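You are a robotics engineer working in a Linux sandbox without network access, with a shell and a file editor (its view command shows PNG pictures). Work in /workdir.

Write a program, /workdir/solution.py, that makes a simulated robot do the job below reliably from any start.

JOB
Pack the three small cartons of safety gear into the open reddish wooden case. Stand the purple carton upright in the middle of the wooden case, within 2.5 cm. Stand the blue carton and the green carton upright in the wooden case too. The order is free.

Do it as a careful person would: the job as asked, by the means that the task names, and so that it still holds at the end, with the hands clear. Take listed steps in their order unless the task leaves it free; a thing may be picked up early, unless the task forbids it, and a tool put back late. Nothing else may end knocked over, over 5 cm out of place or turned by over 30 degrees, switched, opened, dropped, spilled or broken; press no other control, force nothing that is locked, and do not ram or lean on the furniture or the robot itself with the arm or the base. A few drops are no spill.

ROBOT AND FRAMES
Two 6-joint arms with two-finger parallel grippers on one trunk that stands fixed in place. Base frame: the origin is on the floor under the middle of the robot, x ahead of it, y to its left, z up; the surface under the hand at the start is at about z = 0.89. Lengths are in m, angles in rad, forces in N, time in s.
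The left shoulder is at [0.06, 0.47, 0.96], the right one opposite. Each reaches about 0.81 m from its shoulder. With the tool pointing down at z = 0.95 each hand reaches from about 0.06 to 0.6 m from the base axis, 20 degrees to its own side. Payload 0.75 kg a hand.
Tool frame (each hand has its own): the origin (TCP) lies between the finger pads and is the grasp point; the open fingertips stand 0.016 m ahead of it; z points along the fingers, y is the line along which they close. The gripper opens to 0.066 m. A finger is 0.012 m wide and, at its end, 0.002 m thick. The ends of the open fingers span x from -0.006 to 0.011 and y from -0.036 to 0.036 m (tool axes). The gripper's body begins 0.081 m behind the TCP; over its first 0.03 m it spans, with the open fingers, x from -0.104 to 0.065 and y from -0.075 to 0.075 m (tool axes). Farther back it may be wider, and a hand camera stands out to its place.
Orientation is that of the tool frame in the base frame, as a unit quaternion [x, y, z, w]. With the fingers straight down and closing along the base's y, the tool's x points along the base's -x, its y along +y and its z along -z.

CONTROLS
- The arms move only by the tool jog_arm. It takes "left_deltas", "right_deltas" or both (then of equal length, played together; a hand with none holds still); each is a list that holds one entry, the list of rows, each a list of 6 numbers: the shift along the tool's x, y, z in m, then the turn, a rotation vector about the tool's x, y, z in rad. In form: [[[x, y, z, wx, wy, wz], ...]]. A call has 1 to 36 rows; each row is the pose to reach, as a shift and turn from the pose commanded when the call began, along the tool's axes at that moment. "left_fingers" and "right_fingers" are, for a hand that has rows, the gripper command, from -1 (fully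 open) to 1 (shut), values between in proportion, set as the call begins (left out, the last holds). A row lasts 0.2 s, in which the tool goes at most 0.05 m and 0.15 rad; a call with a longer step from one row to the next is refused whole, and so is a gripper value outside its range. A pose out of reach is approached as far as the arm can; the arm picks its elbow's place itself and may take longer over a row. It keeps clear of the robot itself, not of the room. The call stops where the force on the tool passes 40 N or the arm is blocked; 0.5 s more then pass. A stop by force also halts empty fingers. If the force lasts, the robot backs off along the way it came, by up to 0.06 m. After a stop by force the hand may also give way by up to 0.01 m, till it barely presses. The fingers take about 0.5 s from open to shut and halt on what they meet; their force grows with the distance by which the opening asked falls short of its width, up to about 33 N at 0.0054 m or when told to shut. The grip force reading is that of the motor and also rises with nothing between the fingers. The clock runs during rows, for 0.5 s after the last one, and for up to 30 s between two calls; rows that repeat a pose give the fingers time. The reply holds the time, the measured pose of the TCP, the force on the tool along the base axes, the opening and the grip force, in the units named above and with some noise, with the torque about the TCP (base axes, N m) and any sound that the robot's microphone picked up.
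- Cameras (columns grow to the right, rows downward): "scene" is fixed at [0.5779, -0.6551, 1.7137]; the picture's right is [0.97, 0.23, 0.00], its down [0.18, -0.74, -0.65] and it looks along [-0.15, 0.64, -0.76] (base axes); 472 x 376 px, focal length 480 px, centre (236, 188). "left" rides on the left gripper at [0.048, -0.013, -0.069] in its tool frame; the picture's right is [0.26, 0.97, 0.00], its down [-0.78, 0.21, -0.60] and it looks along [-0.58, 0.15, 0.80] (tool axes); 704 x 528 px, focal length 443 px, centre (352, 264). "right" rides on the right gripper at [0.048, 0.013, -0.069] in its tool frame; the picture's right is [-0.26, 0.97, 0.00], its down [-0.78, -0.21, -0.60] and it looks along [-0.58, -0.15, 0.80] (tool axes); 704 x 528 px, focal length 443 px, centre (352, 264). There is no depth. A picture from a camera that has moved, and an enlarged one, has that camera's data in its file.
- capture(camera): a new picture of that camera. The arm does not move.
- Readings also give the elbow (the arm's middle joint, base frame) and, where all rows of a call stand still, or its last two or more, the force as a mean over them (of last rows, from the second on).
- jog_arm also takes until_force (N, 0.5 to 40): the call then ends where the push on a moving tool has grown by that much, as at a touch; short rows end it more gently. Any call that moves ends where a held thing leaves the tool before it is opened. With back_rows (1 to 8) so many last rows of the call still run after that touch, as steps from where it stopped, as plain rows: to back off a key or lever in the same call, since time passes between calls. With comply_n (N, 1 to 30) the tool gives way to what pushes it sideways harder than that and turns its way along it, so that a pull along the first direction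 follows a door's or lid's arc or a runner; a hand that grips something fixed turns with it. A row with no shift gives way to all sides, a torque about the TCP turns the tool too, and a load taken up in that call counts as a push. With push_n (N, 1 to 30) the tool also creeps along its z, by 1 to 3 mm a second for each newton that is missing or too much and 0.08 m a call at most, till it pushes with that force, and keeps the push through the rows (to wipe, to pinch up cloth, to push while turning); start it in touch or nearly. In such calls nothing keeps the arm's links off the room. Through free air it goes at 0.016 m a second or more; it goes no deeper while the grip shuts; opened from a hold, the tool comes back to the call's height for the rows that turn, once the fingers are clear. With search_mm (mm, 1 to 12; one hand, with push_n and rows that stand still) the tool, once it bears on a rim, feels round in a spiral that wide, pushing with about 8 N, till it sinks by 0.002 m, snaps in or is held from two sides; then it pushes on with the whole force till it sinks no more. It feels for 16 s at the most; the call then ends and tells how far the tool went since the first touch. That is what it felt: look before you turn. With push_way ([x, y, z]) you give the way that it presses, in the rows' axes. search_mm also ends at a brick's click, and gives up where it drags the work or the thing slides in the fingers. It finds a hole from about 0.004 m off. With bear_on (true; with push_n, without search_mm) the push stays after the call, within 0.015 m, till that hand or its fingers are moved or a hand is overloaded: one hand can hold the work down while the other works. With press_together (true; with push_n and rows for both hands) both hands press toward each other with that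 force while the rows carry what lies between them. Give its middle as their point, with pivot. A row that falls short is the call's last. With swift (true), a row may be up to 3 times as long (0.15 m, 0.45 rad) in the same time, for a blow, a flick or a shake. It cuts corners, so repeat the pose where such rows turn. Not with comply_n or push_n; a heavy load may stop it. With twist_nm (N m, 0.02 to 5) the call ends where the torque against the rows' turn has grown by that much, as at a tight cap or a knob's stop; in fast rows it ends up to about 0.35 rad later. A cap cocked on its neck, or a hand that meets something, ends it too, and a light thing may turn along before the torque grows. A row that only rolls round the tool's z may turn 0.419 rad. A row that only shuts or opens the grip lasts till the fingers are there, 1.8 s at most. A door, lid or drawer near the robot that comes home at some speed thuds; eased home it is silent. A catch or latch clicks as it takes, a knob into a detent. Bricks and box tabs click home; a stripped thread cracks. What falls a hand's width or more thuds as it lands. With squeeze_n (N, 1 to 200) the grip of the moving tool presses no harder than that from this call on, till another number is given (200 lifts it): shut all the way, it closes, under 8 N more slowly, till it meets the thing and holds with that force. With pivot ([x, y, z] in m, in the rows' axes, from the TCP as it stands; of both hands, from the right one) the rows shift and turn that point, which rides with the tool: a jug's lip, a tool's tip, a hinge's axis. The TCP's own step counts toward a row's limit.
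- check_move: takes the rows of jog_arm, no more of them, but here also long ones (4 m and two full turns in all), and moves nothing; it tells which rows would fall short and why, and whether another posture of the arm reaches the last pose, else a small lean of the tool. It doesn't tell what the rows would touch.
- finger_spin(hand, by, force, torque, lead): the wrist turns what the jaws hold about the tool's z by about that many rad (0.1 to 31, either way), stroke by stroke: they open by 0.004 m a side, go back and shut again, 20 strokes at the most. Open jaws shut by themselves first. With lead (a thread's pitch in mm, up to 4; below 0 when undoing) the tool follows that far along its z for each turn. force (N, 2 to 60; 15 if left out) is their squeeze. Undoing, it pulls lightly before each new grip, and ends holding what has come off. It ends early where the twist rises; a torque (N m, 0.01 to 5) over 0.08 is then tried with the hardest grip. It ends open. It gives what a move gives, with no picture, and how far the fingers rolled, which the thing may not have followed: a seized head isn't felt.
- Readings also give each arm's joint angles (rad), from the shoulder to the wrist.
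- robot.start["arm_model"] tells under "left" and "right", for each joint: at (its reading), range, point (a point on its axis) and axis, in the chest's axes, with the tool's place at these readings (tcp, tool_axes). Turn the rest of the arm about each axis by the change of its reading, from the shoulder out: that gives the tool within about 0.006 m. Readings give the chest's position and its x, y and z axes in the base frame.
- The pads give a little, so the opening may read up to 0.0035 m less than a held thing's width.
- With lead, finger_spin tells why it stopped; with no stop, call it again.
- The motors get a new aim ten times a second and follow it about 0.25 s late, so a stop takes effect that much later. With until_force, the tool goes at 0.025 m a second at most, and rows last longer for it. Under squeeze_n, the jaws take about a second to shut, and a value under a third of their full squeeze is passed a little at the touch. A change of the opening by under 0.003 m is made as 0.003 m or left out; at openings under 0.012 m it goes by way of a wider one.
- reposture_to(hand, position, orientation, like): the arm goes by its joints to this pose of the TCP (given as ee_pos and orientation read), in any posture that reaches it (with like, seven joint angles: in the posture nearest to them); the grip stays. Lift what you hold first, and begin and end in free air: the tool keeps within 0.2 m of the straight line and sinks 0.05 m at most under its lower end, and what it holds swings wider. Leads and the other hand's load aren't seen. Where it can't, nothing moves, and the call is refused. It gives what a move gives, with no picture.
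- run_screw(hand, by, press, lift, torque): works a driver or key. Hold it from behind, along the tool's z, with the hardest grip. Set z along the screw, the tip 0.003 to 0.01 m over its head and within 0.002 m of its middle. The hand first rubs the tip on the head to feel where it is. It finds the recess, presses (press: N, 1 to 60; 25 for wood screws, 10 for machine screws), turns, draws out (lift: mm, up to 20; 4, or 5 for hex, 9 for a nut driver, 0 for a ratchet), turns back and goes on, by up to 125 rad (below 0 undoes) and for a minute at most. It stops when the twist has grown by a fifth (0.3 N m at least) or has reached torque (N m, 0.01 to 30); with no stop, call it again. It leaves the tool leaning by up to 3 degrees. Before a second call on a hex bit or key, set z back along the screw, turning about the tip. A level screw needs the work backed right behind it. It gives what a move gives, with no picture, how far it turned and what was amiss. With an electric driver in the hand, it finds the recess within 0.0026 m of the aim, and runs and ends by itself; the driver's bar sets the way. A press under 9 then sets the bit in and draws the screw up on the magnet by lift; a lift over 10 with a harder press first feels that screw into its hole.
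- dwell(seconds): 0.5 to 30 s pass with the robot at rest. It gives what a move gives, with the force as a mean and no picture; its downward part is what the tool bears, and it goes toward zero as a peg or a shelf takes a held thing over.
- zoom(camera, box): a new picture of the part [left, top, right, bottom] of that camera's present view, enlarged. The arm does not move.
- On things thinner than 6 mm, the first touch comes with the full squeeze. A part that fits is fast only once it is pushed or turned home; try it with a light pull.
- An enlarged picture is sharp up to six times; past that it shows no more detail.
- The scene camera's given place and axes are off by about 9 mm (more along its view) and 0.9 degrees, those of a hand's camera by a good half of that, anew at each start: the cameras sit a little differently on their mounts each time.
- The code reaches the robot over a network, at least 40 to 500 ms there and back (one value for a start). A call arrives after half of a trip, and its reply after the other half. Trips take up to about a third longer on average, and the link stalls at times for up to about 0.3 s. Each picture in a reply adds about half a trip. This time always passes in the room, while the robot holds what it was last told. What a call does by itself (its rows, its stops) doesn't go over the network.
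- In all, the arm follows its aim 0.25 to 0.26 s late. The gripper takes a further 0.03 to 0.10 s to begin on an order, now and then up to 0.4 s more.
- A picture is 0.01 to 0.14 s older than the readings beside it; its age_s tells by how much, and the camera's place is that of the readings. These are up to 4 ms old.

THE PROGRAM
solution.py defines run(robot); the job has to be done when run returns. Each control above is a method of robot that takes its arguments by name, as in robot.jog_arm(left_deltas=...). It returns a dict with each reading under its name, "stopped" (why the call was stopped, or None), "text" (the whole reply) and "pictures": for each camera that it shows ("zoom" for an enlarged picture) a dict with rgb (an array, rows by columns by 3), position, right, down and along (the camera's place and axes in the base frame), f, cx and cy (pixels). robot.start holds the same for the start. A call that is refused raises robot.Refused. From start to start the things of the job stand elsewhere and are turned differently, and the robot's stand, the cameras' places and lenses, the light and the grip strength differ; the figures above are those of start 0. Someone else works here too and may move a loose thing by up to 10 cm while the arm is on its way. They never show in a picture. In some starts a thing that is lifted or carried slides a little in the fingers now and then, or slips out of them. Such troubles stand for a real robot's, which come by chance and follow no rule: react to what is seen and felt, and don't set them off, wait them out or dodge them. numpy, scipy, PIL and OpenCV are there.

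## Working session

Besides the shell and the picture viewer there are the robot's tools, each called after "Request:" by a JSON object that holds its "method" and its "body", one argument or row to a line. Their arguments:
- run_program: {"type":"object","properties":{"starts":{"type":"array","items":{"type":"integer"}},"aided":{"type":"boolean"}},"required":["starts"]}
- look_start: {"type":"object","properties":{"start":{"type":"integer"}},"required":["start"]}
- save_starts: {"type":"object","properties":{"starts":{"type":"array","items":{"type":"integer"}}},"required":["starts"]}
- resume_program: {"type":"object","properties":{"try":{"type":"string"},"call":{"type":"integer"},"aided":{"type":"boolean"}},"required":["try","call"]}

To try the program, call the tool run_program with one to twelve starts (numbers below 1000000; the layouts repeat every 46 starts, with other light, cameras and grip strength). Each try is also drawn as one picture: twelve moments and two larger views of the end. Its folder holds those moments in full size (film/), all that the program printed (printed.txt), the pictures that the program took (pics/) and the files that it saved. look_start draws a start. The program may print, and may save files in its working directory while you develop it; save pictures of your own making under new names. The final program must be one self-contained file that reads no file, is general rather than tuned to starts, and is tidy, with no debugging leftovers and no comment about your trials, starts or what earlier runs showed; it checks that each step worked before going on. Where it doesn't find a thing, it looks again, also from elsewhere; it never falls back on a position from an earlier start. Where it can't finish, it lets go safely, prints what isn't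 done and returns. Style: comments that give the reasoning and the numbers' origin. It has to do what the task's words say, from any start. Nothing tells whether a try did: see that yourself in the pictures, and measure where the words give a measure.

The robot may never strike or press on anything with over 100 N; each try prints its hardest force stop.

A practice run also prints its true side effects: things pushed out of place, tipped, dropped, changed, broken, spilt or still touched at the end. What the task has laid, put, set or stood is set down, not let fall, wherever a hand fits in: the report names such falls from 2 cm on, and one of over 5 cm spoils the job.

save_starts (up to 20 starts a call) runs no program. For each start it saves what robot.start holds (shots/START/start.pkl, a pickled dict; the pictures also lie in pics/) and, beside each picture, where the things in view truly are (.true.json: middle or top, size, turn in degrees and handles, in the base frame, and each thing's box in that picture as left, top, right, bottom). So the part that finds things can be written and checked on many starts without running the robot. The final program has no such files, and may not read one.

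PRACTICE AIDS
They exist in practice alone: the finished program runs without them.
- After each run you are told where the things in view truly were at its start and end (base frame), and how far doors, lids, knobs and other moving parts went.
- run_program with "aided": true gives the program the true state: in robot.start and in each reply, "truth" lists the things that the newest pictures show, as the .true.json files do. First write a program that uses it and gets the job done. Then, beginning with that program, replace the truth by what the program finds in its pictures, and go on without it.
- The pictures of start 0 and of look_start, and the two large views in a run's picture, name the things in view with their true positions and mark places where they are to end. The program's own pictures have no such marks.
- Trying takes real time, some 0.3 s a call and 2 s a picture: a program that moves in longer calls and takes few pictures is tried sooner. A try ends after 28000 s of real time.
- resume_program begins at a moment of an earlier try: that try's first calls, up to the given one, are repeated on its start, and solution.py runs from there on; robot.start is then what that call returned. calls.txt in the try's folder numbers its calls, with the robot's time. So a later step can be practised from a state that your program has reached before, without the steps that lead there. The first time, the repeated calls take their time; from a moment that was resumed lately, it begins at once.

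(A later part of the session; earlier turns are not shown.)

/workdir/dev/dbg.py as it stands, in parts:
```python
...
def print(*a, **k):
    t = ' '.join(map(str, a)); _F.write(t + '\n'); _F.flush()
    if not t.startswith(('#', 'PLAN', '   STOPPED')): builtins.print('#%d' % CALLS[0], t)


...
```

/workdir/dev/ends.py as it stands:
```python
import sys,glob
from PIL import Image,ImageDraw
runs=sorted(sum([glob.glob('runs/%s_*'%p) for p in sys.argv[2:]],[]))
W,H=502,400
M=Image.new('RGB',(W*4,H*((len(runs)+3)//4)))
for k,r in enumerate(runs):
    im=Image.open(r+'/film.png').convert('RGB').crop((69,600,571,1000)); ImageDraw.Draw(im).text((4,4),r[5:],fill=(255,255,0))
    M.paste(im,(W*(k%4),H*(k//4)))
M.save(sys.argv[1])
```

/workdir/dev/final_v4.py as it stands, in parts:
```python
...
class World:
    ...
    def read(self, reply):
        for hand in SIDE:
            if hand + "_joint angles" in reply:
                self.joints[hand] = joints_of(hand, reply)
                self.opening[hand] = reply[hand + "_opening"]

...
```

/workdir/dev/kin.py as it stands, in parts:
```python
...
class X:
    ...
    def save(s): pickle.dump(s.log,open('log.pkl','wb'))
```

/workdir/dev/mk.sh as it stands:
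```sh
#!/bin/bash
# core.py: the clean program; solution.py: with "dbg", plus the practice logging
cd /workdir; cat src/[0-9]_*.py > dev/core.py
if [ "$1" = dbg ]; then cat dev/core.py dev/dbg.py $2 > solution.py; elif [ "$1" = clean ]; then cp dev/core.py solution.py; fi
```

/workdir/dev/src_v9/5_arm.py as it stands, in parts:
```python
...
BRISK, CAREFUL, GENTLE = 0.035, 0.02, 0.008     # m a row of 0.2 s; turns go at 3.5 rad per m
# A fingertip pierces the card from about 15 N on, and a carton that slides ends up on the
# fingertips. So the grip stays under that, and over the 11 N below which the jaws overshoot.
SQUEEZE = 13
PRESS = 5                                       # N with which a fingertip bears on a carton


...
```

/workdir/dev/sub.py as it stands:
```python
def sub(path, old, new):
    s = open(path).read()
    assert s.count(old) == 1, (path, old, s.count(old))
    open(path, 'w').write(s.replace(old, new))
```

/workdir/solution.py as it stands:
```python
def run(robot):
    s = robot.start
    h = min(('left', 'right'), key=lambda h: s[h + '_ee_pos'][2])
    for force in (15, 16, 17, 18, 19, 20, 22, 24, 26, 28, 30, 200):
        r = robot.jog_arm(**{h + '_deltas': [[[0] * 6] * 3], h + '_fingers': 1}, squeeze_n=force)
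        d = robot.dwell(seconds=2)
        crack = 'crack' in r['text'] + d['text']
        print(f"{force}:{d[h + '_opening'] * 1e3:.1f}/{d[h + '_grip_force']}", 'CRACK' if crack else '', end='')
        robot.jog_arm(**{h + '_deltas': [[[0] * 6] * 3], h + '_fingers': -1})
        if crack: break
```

```bash
cd /workdir && python - <<'E'
import sys; sys.path.insert(0,'dev')
from sub import sub
s=open('src/5_arm.py').read()
if 'SQUEEZE = 13' in s:
    sub('src/5_arm.py','''# A fingertip pierces the card from about 15 N on, and a carton that slides ends up on the
# fingertips. So the grip stays under that, and over the 11 N below which the jaws overshoot.
SQUEEZE = 13
PRESS = 5                                       # N with which a fingertip bears on a carton
''','''# A carton starts to give at 19 to 24 N and cracks from 22 N on. The grip stays just under
# that, since a weaker one lets it slide further.
SQUEEZE = 18
PRESS = 5                                       # N on a fingertip: far from denting the card
''')
E
sed -n 1,12p src/5_arm.py; bash dev/mk.sh clean && python -B -c "import solution; print(solution.SQUEEZE)" && awk 'length>120' solution.py; md5sum solution.py; diff solution.py dev/final_v4.py; cp solution.py dev/final_v5.py; cp -r src dev/src_v10
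```

```text
# -------------------------------------------------------------------------------- moving

CLEAR = FLOOR + CARTON[2] + 0.025               # all that moves sideways stays above this
BRISK, CAREFUL, GENTLE = 0.035, 0.02, 0.008     # m a row of 0.2 s; turns go at 3.5 rad per m
# A carton starts to give at 19 to 24 N and cracks from 22 N on. The grip stays just under
# that, since a weaker one lets it slide further.
SQUEEZE = 18
PRESS = 5                                       # N on a fingertip: far from denting the card


class Setback(Exception):
18
c6ef7fd9e304f3b83a3520ae2440884d  solution.py
1221,1224c1221,1224
< # A carton starts to give at 19 to 24 N and cracks from 22 N on. The grip stays just under
< # that, since a weaker one lets it slide further.
< SQUEEZE = 18
< PRESS = 5                                       # N on a fingertip: far from denting the card
---
> # A fingertip pierces the card from about 15 N on, and a carton that slides ends up on the
> # fingertips. So the grip stays under that, and over the 11 N below which the jaws overshoot.
> SQUEEZE = 13
> PRESS = 5                                       # N with which a fingertip bears on a carton
```

Request:
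{"method": "run_program", "body": {
  "starts": [546,547,548,549,550,551,552,553,554,555,556,557]
}}

```text
start 546: the program ran to its end; ended at 256 s after 168 calls; force stops 0; side effects: none; picture: runs/072_start546/film.png
truly, at the start (base frame, m): box of mask filters middle [0.426, -0.155, 0.94], turned 90.0 degrees; cherry box top [0.722, -0.19, 0.9], turned 80.0 degrees; box of nitrile gloves middle [0.38, -0.327, 0.94], turned 116.0 degrees; box of lens wipes middle [0.426, 0.123, 0.94], turned -20.0 degrees; cherry box middle [0.722, -0.19, 0.925], turned 80.0 degrees
truly, at the end (base frame, m): box of mask filters middle [0.722, -0.189, 0.95], turned 20.0 degrees; cherry box top [0.722, -0.19, 0.9], turned 80.0 degrees; box of nitrile gloves middle [0.637, -0.213, 0.95], turned -146.0 degrees; box of lens wipes middle [0.662, -0.137, 0.95], turned -176.0 degrees; sanding blank middle [0.64, 0.453, 0.905], turned 70.0 degrees
All cartons are packed.

start 547: the program ran to its end; ended at 139 s after 124 calls; force stops 0; side effects: none; picture: runs/072_start547/film.png
truly, at the start (base frame, m): box of mask filters middle [0.304, 0.089, 0.94], turned 90.0 degrees; cherry box top [0.639, 0.003, 0.9], turned 124.0 degrees; box of nitrile gloves middle [0.368, -0.034, 0.94], turned -113.0 degrees; box of lens wipes middle [0.381, 0.086, 0.94], turned 153.0 degrees; cherry box middle [0.639, 0.003, 0.925], turned 124.0 degrees
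truly, at the end (base frame, m): box of mask filters middle [0.627, 0.005, 0.95], turned 124.0 degrees; box of nitrile gloves middle [0.59, -0.066, 0.95], turned -145.0 degrees; box of lens wipes middle [0.551, -0.01, 0.95], turned 125.0 degrees; sanding blank middle [0.59, 0.556, 0.905], turned 70.0 degrees
All cartons are packed.

start 548: the program ran to its end; ended at 231 s after 166 calls; force stops 0; side effects: none; picture: runs/072_start548/film.png
truly, at the start (base frame, m): box of mask filters middle [0.35, -0.252, 0.94], turned 90.0 degrees; cherry box top [0.668, -0.169, 0.9], turned -89.0 degrees; box of nitrile gloves middle [0.394, -0.346, 0.94], turned 82.0 degrees; box of lens wipes middle [0.419, -0.022, 0.94], turned -38.0 degrees; hex bolt middle [0.397, 0.648, 0.898], turned 40.0 degrees; sanding blank middle [0.59, 0.39, 0.905], turned 70.0 degrees; hex nut middle [0.686, 0.426, 0.899], turned 1.0 degrees; hex nut middle [0.719, 0.429, 0.899], turned -1.0 degrees; screw tray middle [0.73, 0.45, 0.905], turned 4.0 degrees; hex nut middle [0.75, 0.425, 0.898], turned 2.0 degrees; wrench middle [0.389, -0.78, 0.893], turned 20.0 degrees
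truly, at the end (base frame, m): box of mask filters middle [0.667, -0.166, 0.95], turned -163.0 degrees; box of nitrile gloves middle [0.59, -0.212, 0.95], turned 91.0 degrees; box of lens wipes middle [0.607, -0.128, 0.95], turned -164.0 degrees; hex bolt middle [0.397, 0.648, 0.898], turned 40.0 degrees; sanding blank middle [0.59, 0.39, 0.905], turned 70.0 degrees
truly, parts that move: shop vacuum switch turns from 0 (shut) to 50 (open) degrees: -0 at the start, -0 to -0 on the way, -0 at the end
All cartons are packed.

start 549: the program ran to its end; ended at 150 s after 123 calls; force stops 0; side effects: none; picture: runs/072_start549/film.png
truly, at the start (base frame, m): box of mask filters middle [0.561, 0.007, 0.94], turned 90.0 degrees; cherry box top [0.701, 0.207, 0.9], turned 179.0 degrees; box of nitrile gloves middle [0.378, 0.013, 0.94], turned -67.0 degrees; box of lens wipes middle [0.384, 0.327, 0.94], turned 132.0 degrees; wrench middle [0.439, -0.78, 0.893], turned 20.0 degrees; cherry box middle [0.701, 0.207, 0.925], turned 179.0 degrees
truly, at the end (base frame, m): box of mask filters middle [0.702, 0.208, 0.95], turned 120.0 degrees; box of nitrile gloves middle [0.661, 0.286, 0.95], turned 0.0 degrees; box of lens wipes middle [0.679, 0.124, 0.95], turned 165.0 degrees
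All cartons are packed.

start 550: the program ran to its end; ended at 170 s after 121 calls; force stops 0; side effects: none; picture: runs/072_start550/film.png
truly, at the start (base frame, m): box of mask filters middle [0.313, -0.226, 0.94], turned 90.0 degrees; cherry box top [0.671, -0.321, 0.9], turned -88.0 degrees; box of nitrile gloves middle [0.457, -0.359, 0.94], turned 71.0 degrees; box of lens wipes middle [0.414, -0.043, 0.94], turned -5.0 degrees; hex bolt middle [0.397, 0.448, 0.898], turned 40.0 degrees; cedar offcut middle [0.298, 0.65, 0.899], turned 87.0 degrees; sanding blank middle [0.622, 0.32, 0.905], turned 70.0 degrees
truly, at the end (base frame, m): box of mask filters middle [0.67, -0.318, 0.95], turned 3.0 degrees; cherry box top [0.671, -0.321, 0.9], turned -88.0 degrees; box of nitrile gloves middle [0.589, -0.285, 0.95], turned 32.0 degrees; box of lens wipes middle [0.595, -0.365, 0.95], turned 47.0 degrees; sanding blank middle [0.622, 0.32, 0.905], turned 70.0 degrees
truly, parts that move: tailstock crank turns from 0 (shut) to 1440 (open) degrees: 0 at the start, 0 to 0 on the way, 0 at the end
All cartons are packed.

start 551: the program ran to its end; ended at 201 s after 155 calls; force stops 0; side effects: none; picture: runs/072_start551/film.png
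truly, at the start (base frame, m): box of mask filters middle [0.354, 0.001, 0.94], turned 90.0 degrees; cherry box top [0.539, 0.04, 0.9], turned 89.0 degrees; box of nitrile gloves middle [0.463, -0.131, 0.94], turned -171.0 degrees; box of lens wipes middle [0.424, 0.202, 0.94], turned 108.0 degrees; cherry box middle [0.539, 0.04, 0.925], turned 89.0 degrees
truly, at the end (base frame, m): box of mask filters middle [0.54, 0.04, 0.95], turned 134.0 degrees; cherry box top [0.539, 0.04, 0.9], turned 89.0 degrees; box of nitrile gloves middle [0.467, 0.011, 0.95], turned -136.0 degrees; box of lens wipes middle [0.61, 0.071, 0.95], turned 119.0 degrees; hex bolt middle [0.447, 0.698, 0.898], turned 40.0 degrees
The green carton has slid by 0.015 m; it is set down to be taken anew.
All cartons are packed.

start 552: the program ran to its end; ended at 145 s after 121 calls; force stops 0; side effects: none; picture: runs/072_start552/film.png
truly, at the start (base frame, m): box of mask filters middle [0.468, -0.217, 0.94], turned 90.0 degrees; cherry box top [0.673, -0.096, 0.9], turned 133.0 degrees; box of nitrile gloves middle [0.359, -0.194, 0.94], turned -100.0 degrees; box of lens wipes middle [0.445, -0.003, 0.94], turned 68.0 degrees; cherry box middle [0.673, -0.096, 0.925], turned 133.0 degrees
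truly, at the end (base frame, m): box of mask filters middle [0.673, -0.094, 0.95], turned 42.0 degrees; cherry box top [0.673, -0.096, 0.9], turned 133.0 degrees; box of nitrile gloves middle [0.656, -0.178, 0.95], turned -153.0 degrees; box of lens wipes middle [0.583, -0.114, 0.95], turned 57.0 degrees; sanding blank middle [0.64, 0.432, 0.905], turned 70.0 degrees
All cartons are packed.

start 553: the program ran to its end; ended at 309 s after 228 calls; force stops 0; side effects: none; picture: runs/072_start553/film.png
truly, at the start (base frame, m): box of mask filters middle [0.427, 0.184, 0.94], turned 90.0 degrees; cherry box top [0.635, 0.111, 0.9], turned 177.0 degrees; box of nitrile gloves middle [0.367, -0.168, 0.94], turned 94.0 degrees; box of lens wipes middle [0.339, 0.159, 0.94], turned 75.0 degrees; cherry box middle [0.635, 0.111, 0.925], turned 177.0 degrees
truly, at the end (base frame, m): box of mask filters middle [0.634, 0.112, 0.95], turned 177.0 degrees; cherry box top [0.635, 0.111, 0.9], turned 177.0 degrees; box of nitrile gloves middle [0.599, 0.182, 0.95], turned 177.0 degrees; box of lens wipes middle [0.591, 0.034, 0.95], turned -3.0 degrees; wrench middle [0.389, -0.58, 0.893], turned 20.0 degrees
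The purple carton has slid by 0.024 m; it is set down to be taken anew.
Trying anew: the purple carton does not meet the ground where it should
The green carton has slid by 0.046 m; it is set down to be taken anew.
Trying anew: the left arm was stopped in row 4 (left hand): the held thing left the tool; the commanded pose is now the measured one
The green carton lies flat; it is rolled onto its narrow side.
The green carton lies flat; it is rolled onto its narrow side.
All cartons are packed.

start 554: the program ran to its end; ended at 238 s after 168 calls; force stops 0; side effects: none; picture: runs/072_start554/film.png
truly, at the start (base frame, m): box of mask filters middle [0.353, 0.04, 0.94], turned 90.0 degrees; cherry box top [0.595, 0.016, 0.9], turned -159.0 degrees; box of nitrile gloves middle [0.484, -0.228, 0.94], turned -160.0 degrees; box of lens wipes middle [0.41, 0.06, 0.94], turned 90.0 degrees; cherry box middle [0.595, 0.016, 0.925], turned -159.0 degrees
truly, at the end (base frame, m): box of mask filters middle [0.597, 0.016, 0.95], turned -69.0 degrees; cherry box top [0.595, 0.016, 0.9], turned -159.0 degrees; box of nitrile gloves middle [0.588, -0.072, 0.95], turned -159.0 degrees; box of lens wipes middle [0.534, 0.088, 0.95], turned -173.0 degrees; wrench middle [0.389, -0.68, 0.893], turned 20.0 degrees; sanding blank middle [0.59, 0.51, 0.905], turned 70.0 degrees
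All cartons are packed.

start 555: the program ran to its end; ended at 161 s after 121 calls; force stops 0; side effects: none; picture: runs/072_start555/film.png
truly, at the start (base frame, m): box of mask filters middle [0.376, 0.022, 0.94], turned 90.0 degrees; cherry box top [0.582, 0.157, 0.9], turned 108.0 degrees; box of nitrile gloves middle [0.335, -0.126, 0.94], turned -43.0 degrees; box of lens wipes middle [0.326, 0.164, 0.94], turned 86.0 degrees; cherry box middle [0.582, 0.157, 0.925], turned 108.0 degrees
truly, at the end (base frame, m): box of mask filters middle [0.577, 0.146, 0.95], turned 154.0 degrees; cherry box top [0.582, 0.157, 0.9], turned 108.0 degrees; box of nitrile gloves middle [0.519, 0.095, 0.95], turned 3.0 degrees; box of lens wipes middle [0.644, 0.198, 0.95], turned -162.0 degrees; sanding blank middle [0.544, 0.62, 0.905], turned 70.0 degrees; cherry box middle [0.582, 0.157, 0.925], turned 108.0 degrees
All cartons are packed.

start 556: the program ran to its end; ended at 253 s after 204 calls; force stops 0; side effects: none; picture: runs/072_start556/film.png
truly, at the start (base frame, m): box of mask filters middle [0.383, -0.054, 0.94], turned 90.0 degrees; cherry box top [0.65, -0.099, 0.9], turned -59.0 degrees; box of nitrile gloves middle [0.3, -0.187, 0.94], turned -151.0 degrees; box of lens wipes middle [0.282, 0.162, 0.94], turned 168.0 degrees; cherry box middle [0.65, -0.099, 0.925], turned -59.0 degrees
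truly, at the end (base frame, m): box of mask filters middle [0.652, -0.099, 0.95], turned 31.0 degrees; cherry box top [0.65, -0.099, 0.9], turned -59.0 degrees; box of nitrile gloves middle [0.608, -0.181, 0.95], turned -165.0 degrees; box of lens wipes middle [0.561, -0.105, 0.95], turned 16.0 degrees; sanding blank middle [0.59, 0.552, 0.905], turned 70.0 degrees
All cartons are packed.

start 557: the program ran to its end; ended at 161 s after 130 calls; force stops 0; side effects: none; picture: runs/072_start557/film.png
truly, at the start (base frame, m): box of mask filters middle [0.297, 0.061, 0.94], turned 90.0 degrees; cherry box top [0.599, -0.155, 0.9], turned 170.0 degrees; box of nitrile gloves middle [0.339, -0.115, 0.94], turned 111.0 degrees; box of lens wipes middle [0.481, 0.072, 0.94], turned -162.0 degrees; cherry box middle [0.599, -0.155, 0.925], turned 170.0 degrees
truly, at the end (base frame, m): box of mask filters middle [0.6, -0.155, 0.95], turned 34.0 degrees; cherry box top [0.599, -0.155, 0.9], turned 170.0 degrees; box of nitrile gloves middle [0.625, -0.232, 0.95], turned 66.0 degrees; box of lens wipes middle [0.584, -0.07, 0.95], turned -175.0 degrees; hex bolt middle [0.397, 0.548, 0.898], turned 40.0 degrees; sanding blank middle [0.59, 0.556, 0.905], turned 70.0 degrees
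truly, parts that move: tailstock crank turns from 0 (shut) to 1440 (open) degrees: 0 at the start, 0 to 0 on the way, 0 at the end
All cartons are packed.
```

```bash
cd /workdir && md5sum solution.py dev/final_v5.py runs/072_start557/solution.py && python dev/ends.py dev/a.png 072 && python -c "
from PIL import Image
i=Image.open('dev/a.png'); i.resize((1500,900)).save('dev/a.png')"
```

```text
c6ef7fd9e304f3b83a3520ae2440884d  solution.py
c6ef7fd9e304f3b83a3520ae2440884d  dev/final_v5.py
c6ef7fd9e304f3b83a3520ae2440884d  runs/072_start557/solution.py
```

View /workdir/dev/a.png

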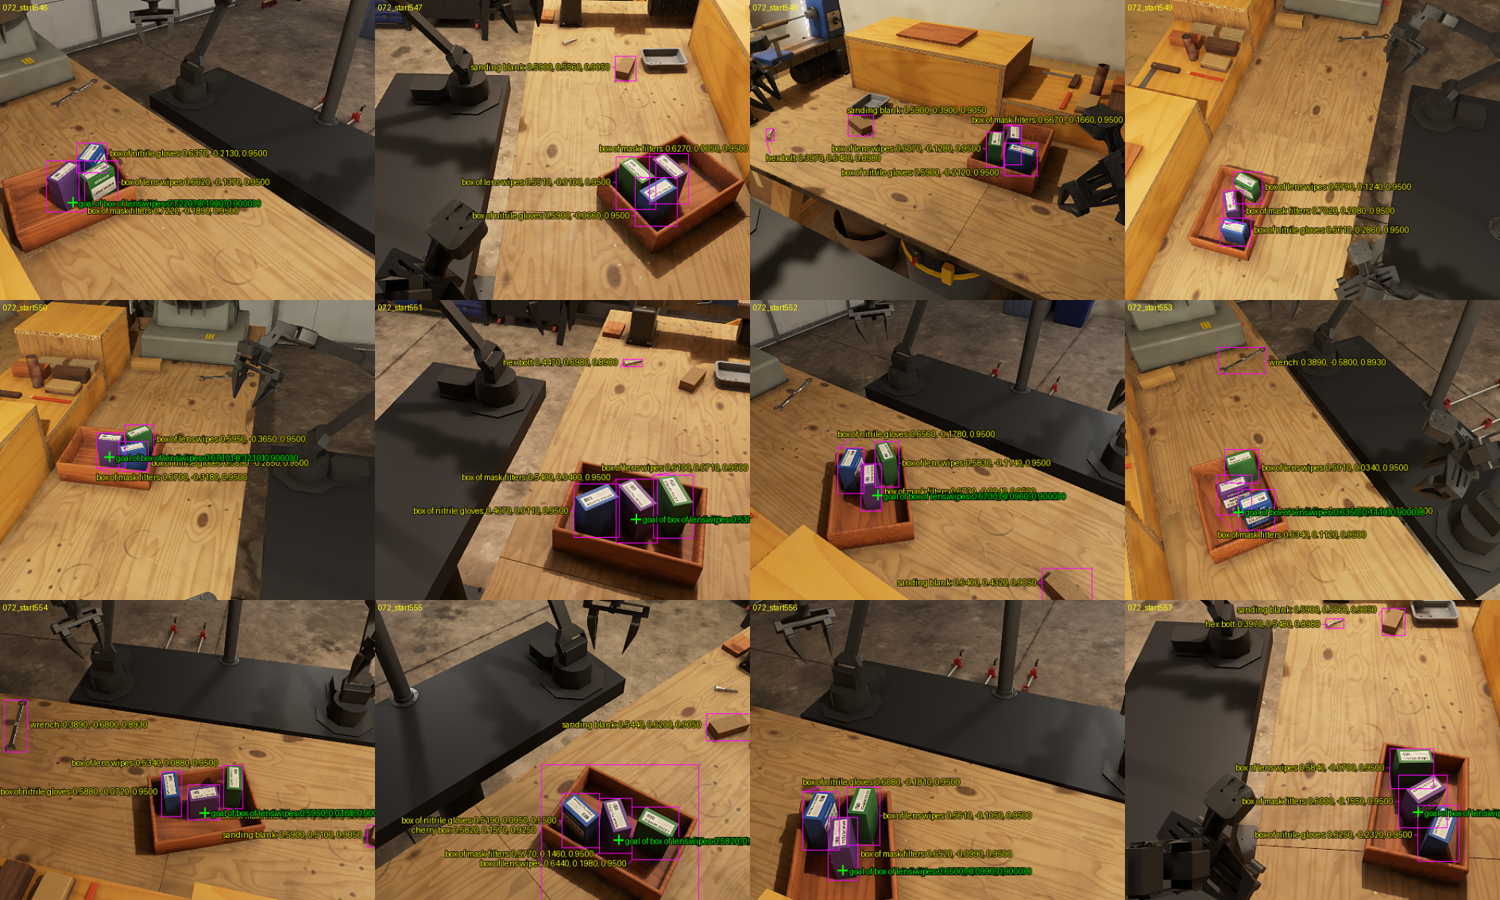

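Request:
{"method": "run_program", "body": {
  "starts": [558,559,560,561,562,563,564,565,566,567,568,569]
}}

```text
start 558: the program ran to its end; ended at 154 s after 124 calls; force stops 0; side effects: none; picture: runs/073_start558/film.png
truly, at the start (base frame, m): box of mask filters middle [0.312, -0.195, 0.94], turned 90.0 degrees; cherry box top [0.688, -0.069, 0.9], turned -17.0 degrees; box of nitrile gloves middle [0.47, -0.129, 0.94], turned 81.0 degrees; box of lens wipes middle [0.284, 0.016, 0.94], turned -48.0 degrees; cherry box middle [0.688, -0.069, 0.925], turned -17.0 degrees
truly, at the end (base frame, m): box of mask filters middle [0.685, -0.067, 0.95], turned 44.0 degrees; box of nitrile gloves middle [0.707, -0.147, 0.95], turned 58.0 degrees; box of lens wipes middle [0.626, -0.133, 0.95], turned -136.0 degrees; hex bolt middle [0.397, 0.648, 0.898], turned 40.0 degrees; sanding blank middle [0.59, 0.474, 0.905], turned 70.0 degrees
All cartons are packed.

start 559: the program ran to its end; ended at 170 s after 130 calls; force stops 0; side effects: none; picture: runs/073_start559/film.png
truly, at the start (base frame, m): box of mask filters middle [0.361, -0.006, 0.94], turned 90.0 degrees; cherry box top [0.58, 0.019, 0.9], turned 95.0 degrees; box of nitrile gloves middle [0.297, -0.196, 0.94], turned 59.0 degrees; box of lens wipes middle [0.291, 0.099, 0.94], turned -8.0 degrees; cherry box middle [0.58, 0.019, 0.925], turned 95.0 degrees
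truly, at the end (base frame, m): box of mask filters middle [0.578, 0.021, 0.95], turned 35.0 degrees; cherry box top [0.58, 0.019, 0.9], turned 95.0 degrees; box of nitrile gloves middle [0.5, -0.026, 0.95], turned 21.0 degrees; box of lens wipes middle [0.498, 0.052, 0.95], turned -40.0 degrees; sanding blank middle [0.522, 0.52, 0.905], turned 70.0 degrees; hex bolt middle [0.397, 0.648, 0.898], turned 40.0 degrees
All cartons are packed.

start 560: the program ran to its end; ended at 165 s after 145 calls; force stops 0; side effects: none; picture: runs/073_start560/film.png
truly, at the start (base frame, m): box of mask filters middle [0.453, -0.029, 0.94], turned 90.0 degrees; cherry box top [0.665, 0.072, 0.9], turned 12.0 degrees; box of nitrile gloves middle [0.368, -0.02, 0.94], turned -174.0 degrees; box of lens wipes middle [0.445, 0.217, 0.94], turned -70.0 degrees; cherry box middle [0.665, 0.072, 0.925], turned 12.0 degrees
truly, at the end (base frame, m): box of mask filters middle [0.656, 0.08, 0.95], turned 132.0 degrees; cherry box top [0.665, 0.072, 0.9], turned 12.0 degrees; box of nitrile gloves middle [0.643, -0.015, 0.95], turned -139.0 degrees; box of lens wipes middle [0.611, 0.143, 0.95], turned 12.0 degrees; hex bolt middle [0.447, 0.648, 0.898], turned 40.0 degrees
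Trying anew: the way to the purple carton's spot is not as planned
All cartons are packed.

start 561: the program ran to its end; ended at 189 s after 133 calls; force stops 0; side effects: none; picture: runs/073_start561/film.png
truly, at the start (base frame, m): box of mask filters middle [0.423, 0.063, 0.94], turned 90.0 degrees; cherry box top [0.716, 0.231, 0.9], turned -103.0 degrees; box of nitrile gloves middle [0.468, -0.078, 0.94], turned -37.0 degrees; box of lens wipes middle [0.426, 0.226, 0.94], turned 46.0 degrees
truly, at the end (base frame, m): box of mask filters middle [0.717, 0.228, 0.95], turned 167.0 degrees; cherry box top [0.716, 0.231, 0.9], turned -103.0 degrees; box of nitrile gloves middle [0.65, 0.285, 0.95], turned -57.0 degrees; box of lens wipes middle [0.633, 0.207, 0.95], turned -42.0 degrees; hex bolt middle [0.497, 0.648, 0.898], turned 40.0 degrees
All cartons are packed.

start 562: the program ran to its end; ended at 202 s after 145 calls; force stops 0; side effects: none; picture: runs/073_start562/film.png
truly, at the start (base frame, m): box of mask filters middle [0.29, 0.074, 0.94], turned 90.0 degrees; cherry box top [0.704, 0.169, 0.9], turned -18.0 degrees; box of nitrile gloves middle [0.363, 0.016, 0.94], turned 49.0 degrees; box of lens wipes middle [0.349, 0.26, 0.94], turned -37.0 degrees
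truly, at the end (base frame, m): box of mask filters middle [0.704, 0.168, 0.95], turned 133.0 degrees; box of nitrile gloves middle [0.654, 0.11, 0.95], turned 163.0 degrees; box of lens wipes middle [0.686, 0.246, 0.95], turned -17.0 degrees
Trying anew: the left arm was stopped in row 8 (left hand): the held thing left the tool; the commanded pose is now the measured one
All cartons are packed.

start 563: the program ran to its end; ended at 180 s after 123 calls; force stops 0; side effects: none; picture: runs/073_start563/film.png
truly, at the start (base frame, m): box of mask filters middle [0.277, -0.018, 0.94], turned 90.0 degrees; cherry box top [0.585, 0.116, 0.9], turned 165.0 degrees; box of nitrile gloves middle [0.359, -0.001, 0.94], turned -133.0 degrees; box of lens wipes middle [0.289, 0.106, 0.94], turned 140.0 degrees; cherry box middle [0.585, 0.116, 0.925], turned 165.0 degrees; sanding blank middle [0.542, 0.57, 0.905], turned 70.0 degrees
truly, at the end (base frame, m): box of mask filters middle [0.586, 0.115, 0.95], turned 120.0 degrees; cherry box top [0.585, 0.116, 0.9], turned 165.0 degrees; box of nitrile gloves middle [0.565, 0.19, 0.95], turned -15.0 degrees; box of lens wipes middle [0.56, 0.052, 0.95], turned 135.0 degrees; sanding blank middle [0.542, 0.57, 0.905], turned 70.0 degrees; wrench middle [0.389, -0.73, 0.893], turned 20.0 degrees
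All cartons are packed.

start 564: the program ran to its end; ended at 172 s after 125 calls; force stops 0; side effects: none; picture: runs/073_start564/film.png
truly, at the start (base frame, m): box of mask filters middle [0.374, -0.18, 0.94], turned 90.0 degrees; cherry box top [0.57, -0.233, 0.9], turned 6.0 degrees; box of nitrile gloves middle [0.383, -0.336, 0.94], turned 131.0 degrees; box of lens wipes middle [0.419, 0.125, 0.94], turned -120.0 degrees; cherry box middle [0.57, -0.233, 0.925], turned 6.0 degrees
truly, at the end (base frame, m): box of mask filters middle [0.571, -0.233, 0.95], turned -144.0 degrees; cherry box top [0.57, -0.233, 0.9], turned 6.0 degrees; box of nitrile gloves middle [0.608, -0.3, 0.95], turned -98.0 degrees; box of lens wipes middle [0.524, -0.176, 0.95], turned -174.0 degrees; sanding blank middle [0.59, 0.444, 0.905], turned 70.0 degrees; cherry box middle [0.57, -0.233, 0.925], turned 6.0 degrees
All cartons are packed.

start 565: the program ran to its end; ended at 180 s after 121 calls; force stops 0; side effects: none; picture: runs/073_start565/film.png
truly, at the start (base frame, m): box of mask filters middle [0.269, -0.14, 0.94], turned 90.0 degrees; cherry box top [0.476, 0.016, 0.9], turned -112.0 degrees; box of nitrile gloves middle [0.282, -0.254, 0.94], turned -74.0 degrees; box of lens wipes middle [0.27, 0.07, 0.94], turned 90.0 degrees; cherry box middle [0.476, 0.016, 0.925], turned -112.0 degrees
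truly, at the end (base frame, m): box of mask filters middle [0.477, 0.017, 0.95], turned 143.0 degrees; cherry box top [0.476, 0.016, 0.9], turned -112.0 degrees; box of nitrile gloves middle [0.537, -0.042, 0.95], turned -128.0 degrees; box of lens wipes middle [0.396, 0.008, 0.95], turned 143.0 degrees
All cartons are packed.

start 566: the program ran to its end; ended at 211 s after 161 calls; force stops 0; side effects: none; picture: runs/073_start566/film.png
truly, at the start (base frame, m): box of mask filters middle [0.473, 0.129, 0.94], turned 90.0 degrees; cherry box top [0.68, 0.23, 0.9], turned 18.0 degrees; box of nitrile gloves middle [0.492, -0.074, 0.94], turned 43.0 degrees; box of lens wipes middle [0.378, 0.276, 0.94], turned -118.0 degrees; cherry box middle [0.68, 0.23, 0.925], turned 18.0 degrees
truly, at the end (base frame, m): box of mask filters middle [0.68, 0.229, 0.95], turned 138.0 degrees; cherry box top [0.68, 0.23, 0.9], turned 18.0 degrees; box of nitrile gloves middle [0.702, 0.297, 0.95], turned 125.0 degrees; box of lens wipes middle [0.617, 0.293, 0.95], turned 18.0 degrees; hex bolt middle [0.447, 0.698, 0.898], turned 40.0 degrees
All cartons are packed.

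start 567: the program ran to its end; ended at 216 s after 161 calls; force stops 0; side effects: none; picture: runs/073_start567/film.png
truly, at the start (base frame, m): box of mask filters middle [0.348, 0.282, 0.94], turned 90.0 degrees; cherry box top [0.564, 0.219, 0.9], turned 92.0 degrees; box of nitrile gloves middle [0.472, -0.018, 0.94], turned 11.0 degrees; box of lens wipes middle [0.485, 0.386, 0.94], turned -81.0 degrees; cherry box middle [0.564, 0.219, 0.925], turned 92.0 degrees; hex bolt middle [0.397, 0.698, 0.898], turned 40.0 degrees; wrench middle [0.389, -0.73, 0.893], turned 20.0 degrees
truly, at the end (base frame, m): box of mask filters middle [0.566, 0.217, 0.95], turned 33.0 degrees; cherry box top [0.564, 0.219, 0.9], turned 92.0 degrees; box of nitrile gloves middle [0.482, 0.245, 0.95], turned 78.0 degrees; box of lens wipes middle [0.647, 0.181, 0.95], turned -42.0 degrees; cherry box middle [0.564, 0.219, 0.925], turned 92.0 degrees; hex bolt middle [0.397, 0.698, 0.898], turned 40.0 degrees
All cartons are packed.

start 568: the program ran to its end; ended at 196 s after 164 calls; force stops 0; side effects: none; picture: runs/073_start568/film.png
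truly, at the start (base frame, m): box of mask filters middle [0.335, -0.063, 0.94], turned 90.0 degrees; cherry box top [0.671, -0.181, 0.9], turned 108.0 degrees; box of nitrile gloves middle [0.355, -0.26, 0.94], turned -24.0 degrees; box of lens wipes middle [0.481, 0.105, 0.94], turned -29.0 degrees; cherry box middle [0.671, -0.181, 0.925], turned 108.0 degrees
truly, at the end (base frame, m): box of mask filters middle [0.672, -0.178, 0.95], turned 32.0 degrees; box of nitrile gloves middle [0.602, -0.161, 0.95], turned 33.0 degrees; box of lens wipes middle [0.608, -0.242, 0.95], turned -133.0 degrees; sanding blank middle [0.59, 0.465, 0.905], turned 70.0 degrees
All cartons are packed.

start 569: the program ran to its end; ended at 145 s after 125 calls; force stops 0; side effects: none; picture: runs/073_start569/film.png
truly, at the start (base frame, m): box of mask filters middle [0.432, -0.328, 0.94], turned 90.0 degrees; cherry box top [0.676, -0.369, 0.9], turned 33.0 degrees; box of nitrile gloves middle [0.341, -0.464, 0.94], turned -7.0 degrees; box of lens wipes middle [0.398, -0.14, 0.94], turned -49.0 degrees; tailstock crank middle [0.377, 0.57, 1.191], turned to 0.0 degrees (shut 0.0, open 1440.0); cedar offcut middle [0.298, 0.55, 0.899], turned 87.0 degrees; hex bolt middle [0.397, 0.348, 0.898], turned 40.0 degrees; sanding blank middle [0.59, 0.27, 0.905], turned 70.0 degrees; cherry box middle [0.676, -0.369, 0.925], turned 33.0 degrees
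truly, at the end (base frame, m): box of mask filters middle [0.677, -0.364, 0.95], turned -12.0 degrees; cherry box top [0.676, -0.369, 0.9], turned 33.0 degrees; box of nitrile gloves middle [0.601, -0.323, 0.95], turned 32.0 degrees; box of lens wipes middle [0.674, -0.437, 0.95], turned -147.0 degrees; tailstock crank middle [0.377, 0.57, 1.191], turned to 0.0 degrees (shut 0.0, open 1440.0); hex bolt middle [0.397, 0.348, 0.898], turned 40.0 degrees; sanding blank middle [0.59, 0.27, 0.905], turned 70.0 degrees
truly, parts that move: tailstock crank turns from 0 (shut) to 1440 (open) degrees: 0 at the start, 0 to 0 on the way, 0 at the end
All cartons are packed.
```

Request:
{"method": "run_program", "body": {
  "starts": [570,571,572,573,574,575,576,577,578,579,580]
}}

```text
start 570: the program ran to its end; ended at 265 s after 162 calls; force stops 0; side effects: none; picture: runs/074_start570/film.png
truly, at the start (base frame, m): box of mask filters middle [0.403, -0.013, 0.94], turned 90.0 degrees; cherry box top [0.628, 0.17, 0.9], turned -96.0 degrees; box of nitrile gloves middle [0.64, -0.018, 0.94], turned -174.0 degrees; box of lens wipes middle [0.411, 0.188, 0.94], turned -67.0 degrees; cherry box middle [0.628, 0.17, 0.925], turned -96.0 degrees
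truly, at the end (base frame, m): box of mask filters middle [0.626, 0.171, 0.95], turned 114.0 degrees; cherry box top [0.628, 0.17, 0.9], turned -96.0 degrees; box of nitrile gloves middle [0.554, 0.22, 0.95], turned 83.0 degrees; box of lens wipes middle [0.553, 0.138, 0.95], turned -21.0 degrees
All cartons are packed.

start 571: the program ran to its end; ended at 888 s after 570 calls; force stops 0; side effects: none; picture: runs/074_start571/film.png
truly, at the start (base frame, m): box of mask filters middle [0.381, -0.097, 0.94], turned 90.0 degrees; cherry box top [0.694, -0.116, 0.9], turned -65.0 degrees; box of nitrile gloves middle [0.335, -0.211, 0.94], turned 143.0 degrees; box of lens wipes middle [0.451, 0.179, 0.94], turned 125.0 degrees; cherry box middle [0.694, -0.116, 0.925], turned -65.0 degrees
truly, at the end (base frame, m): box of mask filters middle [0.385, -0.095, 0.94], turned -30.0 degrees; cherry box top [0.694, -0.116, 0.9], turned -65.0 degrees; box of nitrile gloves middle [0.335, -0.211, 0.94], turned 143.0 degrees; box of lens wipes middle [0.451, 0.179, 0.94], turned 125.0 degrees
Trying anew: the way to the purple carton is not as planned
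Trying anew: a thing is gone from its place
Trying anew: a thing is gone from its place
Trying anew: a thing is gone from its place
Trying anew: a thing is gone from its place
Trying anew: a thing is gone from its place
Trying anew: a thing is gone from its place
Trying anew: a thing is gone from its place
Trying anew: a thing is gone from its place
Trying anew: a thing is gone from its place
Trying anew: a thing is gone from its place
Trying anew: a thing is gone from its place
Trying anew: a thing is gone from its place
Trying anew: a thing is gone from its place
Trying anew: a thing is gone from its place
Trying anew: a thing is gone from its place
Trying anew: a thing is gone from its place
Trying anew: a thing is gone from its place
Trying anew: a thing is gone from its place
Trying anew: a thing is gone from its place
Trying anew: a thing is gone from its place
Trying anew: a thing is gone from its place
Trying anew: a thing is gone from its place
Trying anew: a thing is gone from its place
Trying anew: a thing is gone from its place
Trying anew: a thing is gone from its place
Trying anew: a thing is gone from its place
Trying anew: a thing is gone from its place
Trying anew: a thing is gone from its place
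Trying anew: a thing is gone from its place
Trying anew: a thing is gone from its place
Trying anew: a thing is gone from its place
Trying anew: a thing is gone from its place
Trying anew: a thing is gone from its place
Trying anew: a thing is gone from its place
Trying anew: a thing is gone from its place
Not done: purple, blue, green not packed.

start 572: the program ran to its end; ended at 190 s after 130 calls; force stops 0; side effects: none; picture: runs/074_start572/film.png
truly, at the start (base frame, m): box of mask filters middle [0.333, -0.01, 0.94], turned 90.0 degrees; cherry box top [0.647, 0.061, 0.9], turned 48.0 degrees; box of nitrile gloves middle [0.407, -0.083, 0.94], turned 129.0 degrees; box of lens wipes middle [0.46, 0.317, 0.94], turned 131.0 degrees; cherry box middle [0.647, 0.061, 0.925], turned 48.0 degrees
truly, at the end (base frame, m): box of mask filters middle [0.646, 0.06, 0.95], turned 124.0 degrees; cherry box top [0.647, 0.061, 0.9], turned 48.0 degrees; box of nitrile gloves middle [0.569, 0.08, 0.95], turned 125.0 degrees; box of lens wipes middle [0.614, 0.143, 0.95], turned 109.0 degrees; hex bolt middle [0.397, 0.698, 0.898], turned 40.0 degrees
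All cartons are packed.

start 573: the program ran to its end; ended at 163 s after 122 calls; force stops 0; side effects: none; picture: runs/074_start573/film.png
truly, at the start (base frame, m): box of mask filters middle [0.393, 0.055, 0.94], turned 90.0 degrees; cherry box top [0.689, 0.09, 0.9], turned 5.0 degrees; box of nitrile gloves middle [0.39, -0.075, 0.94], turned 150.0 degrees; box of lens wipes middle [0.515, 0.277, 0.94], turned -21.0 degrees; cherry box middle [0.689, 0.09, 0.925], turned 5.0 degrees
truly, at the end (base frame, m): box of mask filters middle [0.69, 0.09, 0.95], turned 125.0 degrees; box of nitrile gloves middle [0.654, 0.027, 0.95], turned 156.0 degrees; box of lens wipes middle [0.643, 0.165, 0.95], turned 5.0 degrees; wrench middle [0.489, -0.68, 0.893], turned 20.0 degrees
All cartons are packed.

start 574: the program ran to its end; ended at 163 s after 124 calls; force stops 0; side effects: none; picture: runs/074_start574/film.png
truly, at the start (base frame, m): box of mask filters middle [0.294, -0.063, 0.94], turned 90.0 degrees; cherry box top [0.577, -0.04, 0.9], turned 5.0 degrees; box of nitrile gloves middle [0.378, -0.109, 0.94], turned -136.0 degrees; box of lens wipes middle [0.414, 0.18, 0.94], turned 76.0 degrees; cherry box middle [0.577, -0.04, 0.925], turned 5.0 degrees
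truly, at the end (base frame, m): box of mask filters middle [0.577, -0.04, 0.95], turned 125.0 degrees; cherry box top [0.577, -0.04, 0.9], turned 5.0 degrees; box of nitrile gloves middle [0.555, -0.122, 0.95], turned 169.0 degrees; box of lens wipes middle [0.609, 0.043, 0.95], turned 125.0 degrees
All cartons are packed.

start 575: the program ran to its end; ended at 250 s after 165 calls; force stops 0; side effects: none; picture: runs/074_start575/film.png
truly, at the start (base frame, m): box of mask filters middle [0.291, 0.131, 0.94], turned 90.0 degrees; cherry box top [0.612, 0.145, 0.9], turned 23.0 degrees; box of nitrile gloves middle [0.413, -0.08, 0.94], turned -156.0 degrees; box of lens wipes middle [0.32, 0.303, 0.94], turned -59.0 degrees; cherry box middle [0.612, 0.145, 0.925], turned 23.0 degrees
truly, at the end (base frame, m): box of mask filters middle [0.613, 0.145, 0.95], turned 144.0 degrees; box of nitrile gloves middle [0.621, 0.225, 0.95], turned -51.0 degrees; box of lens wipes middle [0.546, 0.198, 0.95], turned 23.0 degrees
All cartons are packed.

start 576: the program ran to its end; ended at 222 s after 164 calls; force stops 0; side effects: none; picture: runs/074_start576/film.png
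truly, at the start (base frame, m): box of mask filters middle [0.344, 0.044, 0.94], turned 90.0 degrees; cherry box top [0.619, 0.123, 0.9], turned -128.0 degrees; box of nitrile gloves middle [0.446, -0.185, 0.94], turned -124.0 degrees; box of lens wipes middle [0.366, 0.135, 0.94], turned 164.0 degrees; cherry box middle [0.619, 0.123, 0.925], turned -128.0 degrees
truly, at the end (base frame, m): box of mask filters middle [0.617, 0.135, 0.95], turned 172.0 degrees; box of nitrile gloves middle [0.597, 0.206, 0.95], turned -24.0 degrees; box of lens wipes middle [0.657, 0.058, 0.95], turned 127.0 degrees; sanding blank middle [0.564, 0.62, 0.905], turned 70.0 degrees
All cartons are packed.

start 577: the program ran to its end; ended at 264 s after 174 calls; force stops 0; side effects: none; picture: runs/074_start577/film.png
truly, at the start (base frame, m): box of mask filters middle [0.389, -0.214, 0.94], turned 90.0 degrees; cherry box top [0.664, -0.287, 0.9], turned 91.0 degrees; box of nitrile gloves middle [0.418, -0.348, 0.94], turned 84.0 degrees; box of lens wipes middle [0.527, 0.087, 0.94], turned -46.0 degrees
truly, at the end (base frame, m): box of mask filters middle [0.652, -0.289, 0.95], turned -164.0 degrees; cherry box top [0.664, -0.287, 0.9], turned 91.0 degrees; box of nitrile gloves middle [0.582, -0.238, 0.95], turned 1.0 degrees; box of lens wipes middle [0.584, -0.337, 0.95], turned 166.0 degrees
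Trying anew: the way to the purple carton's spot is not as planned
All cartons are packed.

start 578: the program ran to its end; ended at 187 s after 121 calls; force stops 0; side effects: none; picture: runs/074_start578/film.png
truly, at the start (base frame, m): box of mask filters middle [0.288, 0.039, 0.94], turned 90.0 degrees; cherry box top [0.613, 0.066, 0.9], turned 5.0 degrees; box of nitrile gloves middle [0.405, -0.189, 0.94], turned -78.0 degrees; box of lens wipes middle [0.306, 0.275, 0.94], turned -150.0 degrees; cherry box middle [0.613, 0.066, 0.925], turned 5.0 degrees
truly, at the end (base frame, m): box of mask filters middle [0.614, 0.064, 0.95], turned 125.0 degrees; box of nitrile gloves middle [0.578, -0.014, 0.95], turned -131.0 degrees; box of lens wipes middle [0.566, 0.14, 0.95], turned -175.0 degrees; sanding blank middle [0.513, 0.62, 0.905], turned 70.0 degrees
All cartons are packed.

start 579: the program ran to its end; ended at 243 s after 167 calls; force stops 0; side effects: none; picture: runs/074_start579/film.png
truly, at the start (base frame, m): box of mask filters middle [0.384, -0.028, 0.94], turned 90.0 degrees; cherry box top [0.681, 0.124, 0.9], turned 131.0 degrees; box of nitrile gloves middle [0.53, -0.152, 0.94], turned 153.0 degrees; box of lens wipes middle [0.33, 0.125, 0.94], turned 123.0 degrees; cherry box middle [0.681, 0.124, 0.925], turned 131.0 degrees
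truly, at the end (base frame, m): box of mask filters middle [0.683, 0.124, 0.95], turned 146.0 degrees; cherry box top [0.681, 0.124, 0.9], turned 131.0 degrees; box of nitrile gloves middle [0.707, 0.202, 0.95], turned -49.0 degrees; box of lens wipes middle [0.605, 0.106, 0.95], turned 131.0 degrees; hex bolt middle [0.447, 0.648, 0.898], turned 40.0 degrees
All cartons are packed.

start 580: the program ran to its end; ended at 169 s after 124 calls; force stops 0; side effects: none; picture: runs/074_start580/film.png
truly, at the start (base frame, m): box of mask filters middle [0.382, -0.051, 0.94], turned 90.0 degrees; cherry box top [0.658, -0.124, 0.9], turned -9.0 degrees; box of nitrile gloves middle [0.378, -0.219, 0.94], turned -41.0 degrees; box of lens wipes middle [0.478, 0.137, 0.94], turned 174.0 degrees; cherry box middle [0.658, -0.124, 0.925], turned -9.0 degrees
truly, at the end (base frame, m): box of mask filters middle [0.659, -0.121, 0.95], turned 50.0 degrees; box of nitrile gloves middle [0.617, -0.187, 0.95], turned -10.0 degrees; box of lens wipes middle [0.634, -0.029, 0.95], turned 156.0 degrees; sanding blank middle [0.59, 0.504, 0.905], turned 70.0 degrees
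truly, parts that move: tailstock crank turns from 0 (shut) to 1440 (open) degrees: 0 at the start, 0 to 0 on the way, 0 at the end
All cartons are packed.
```

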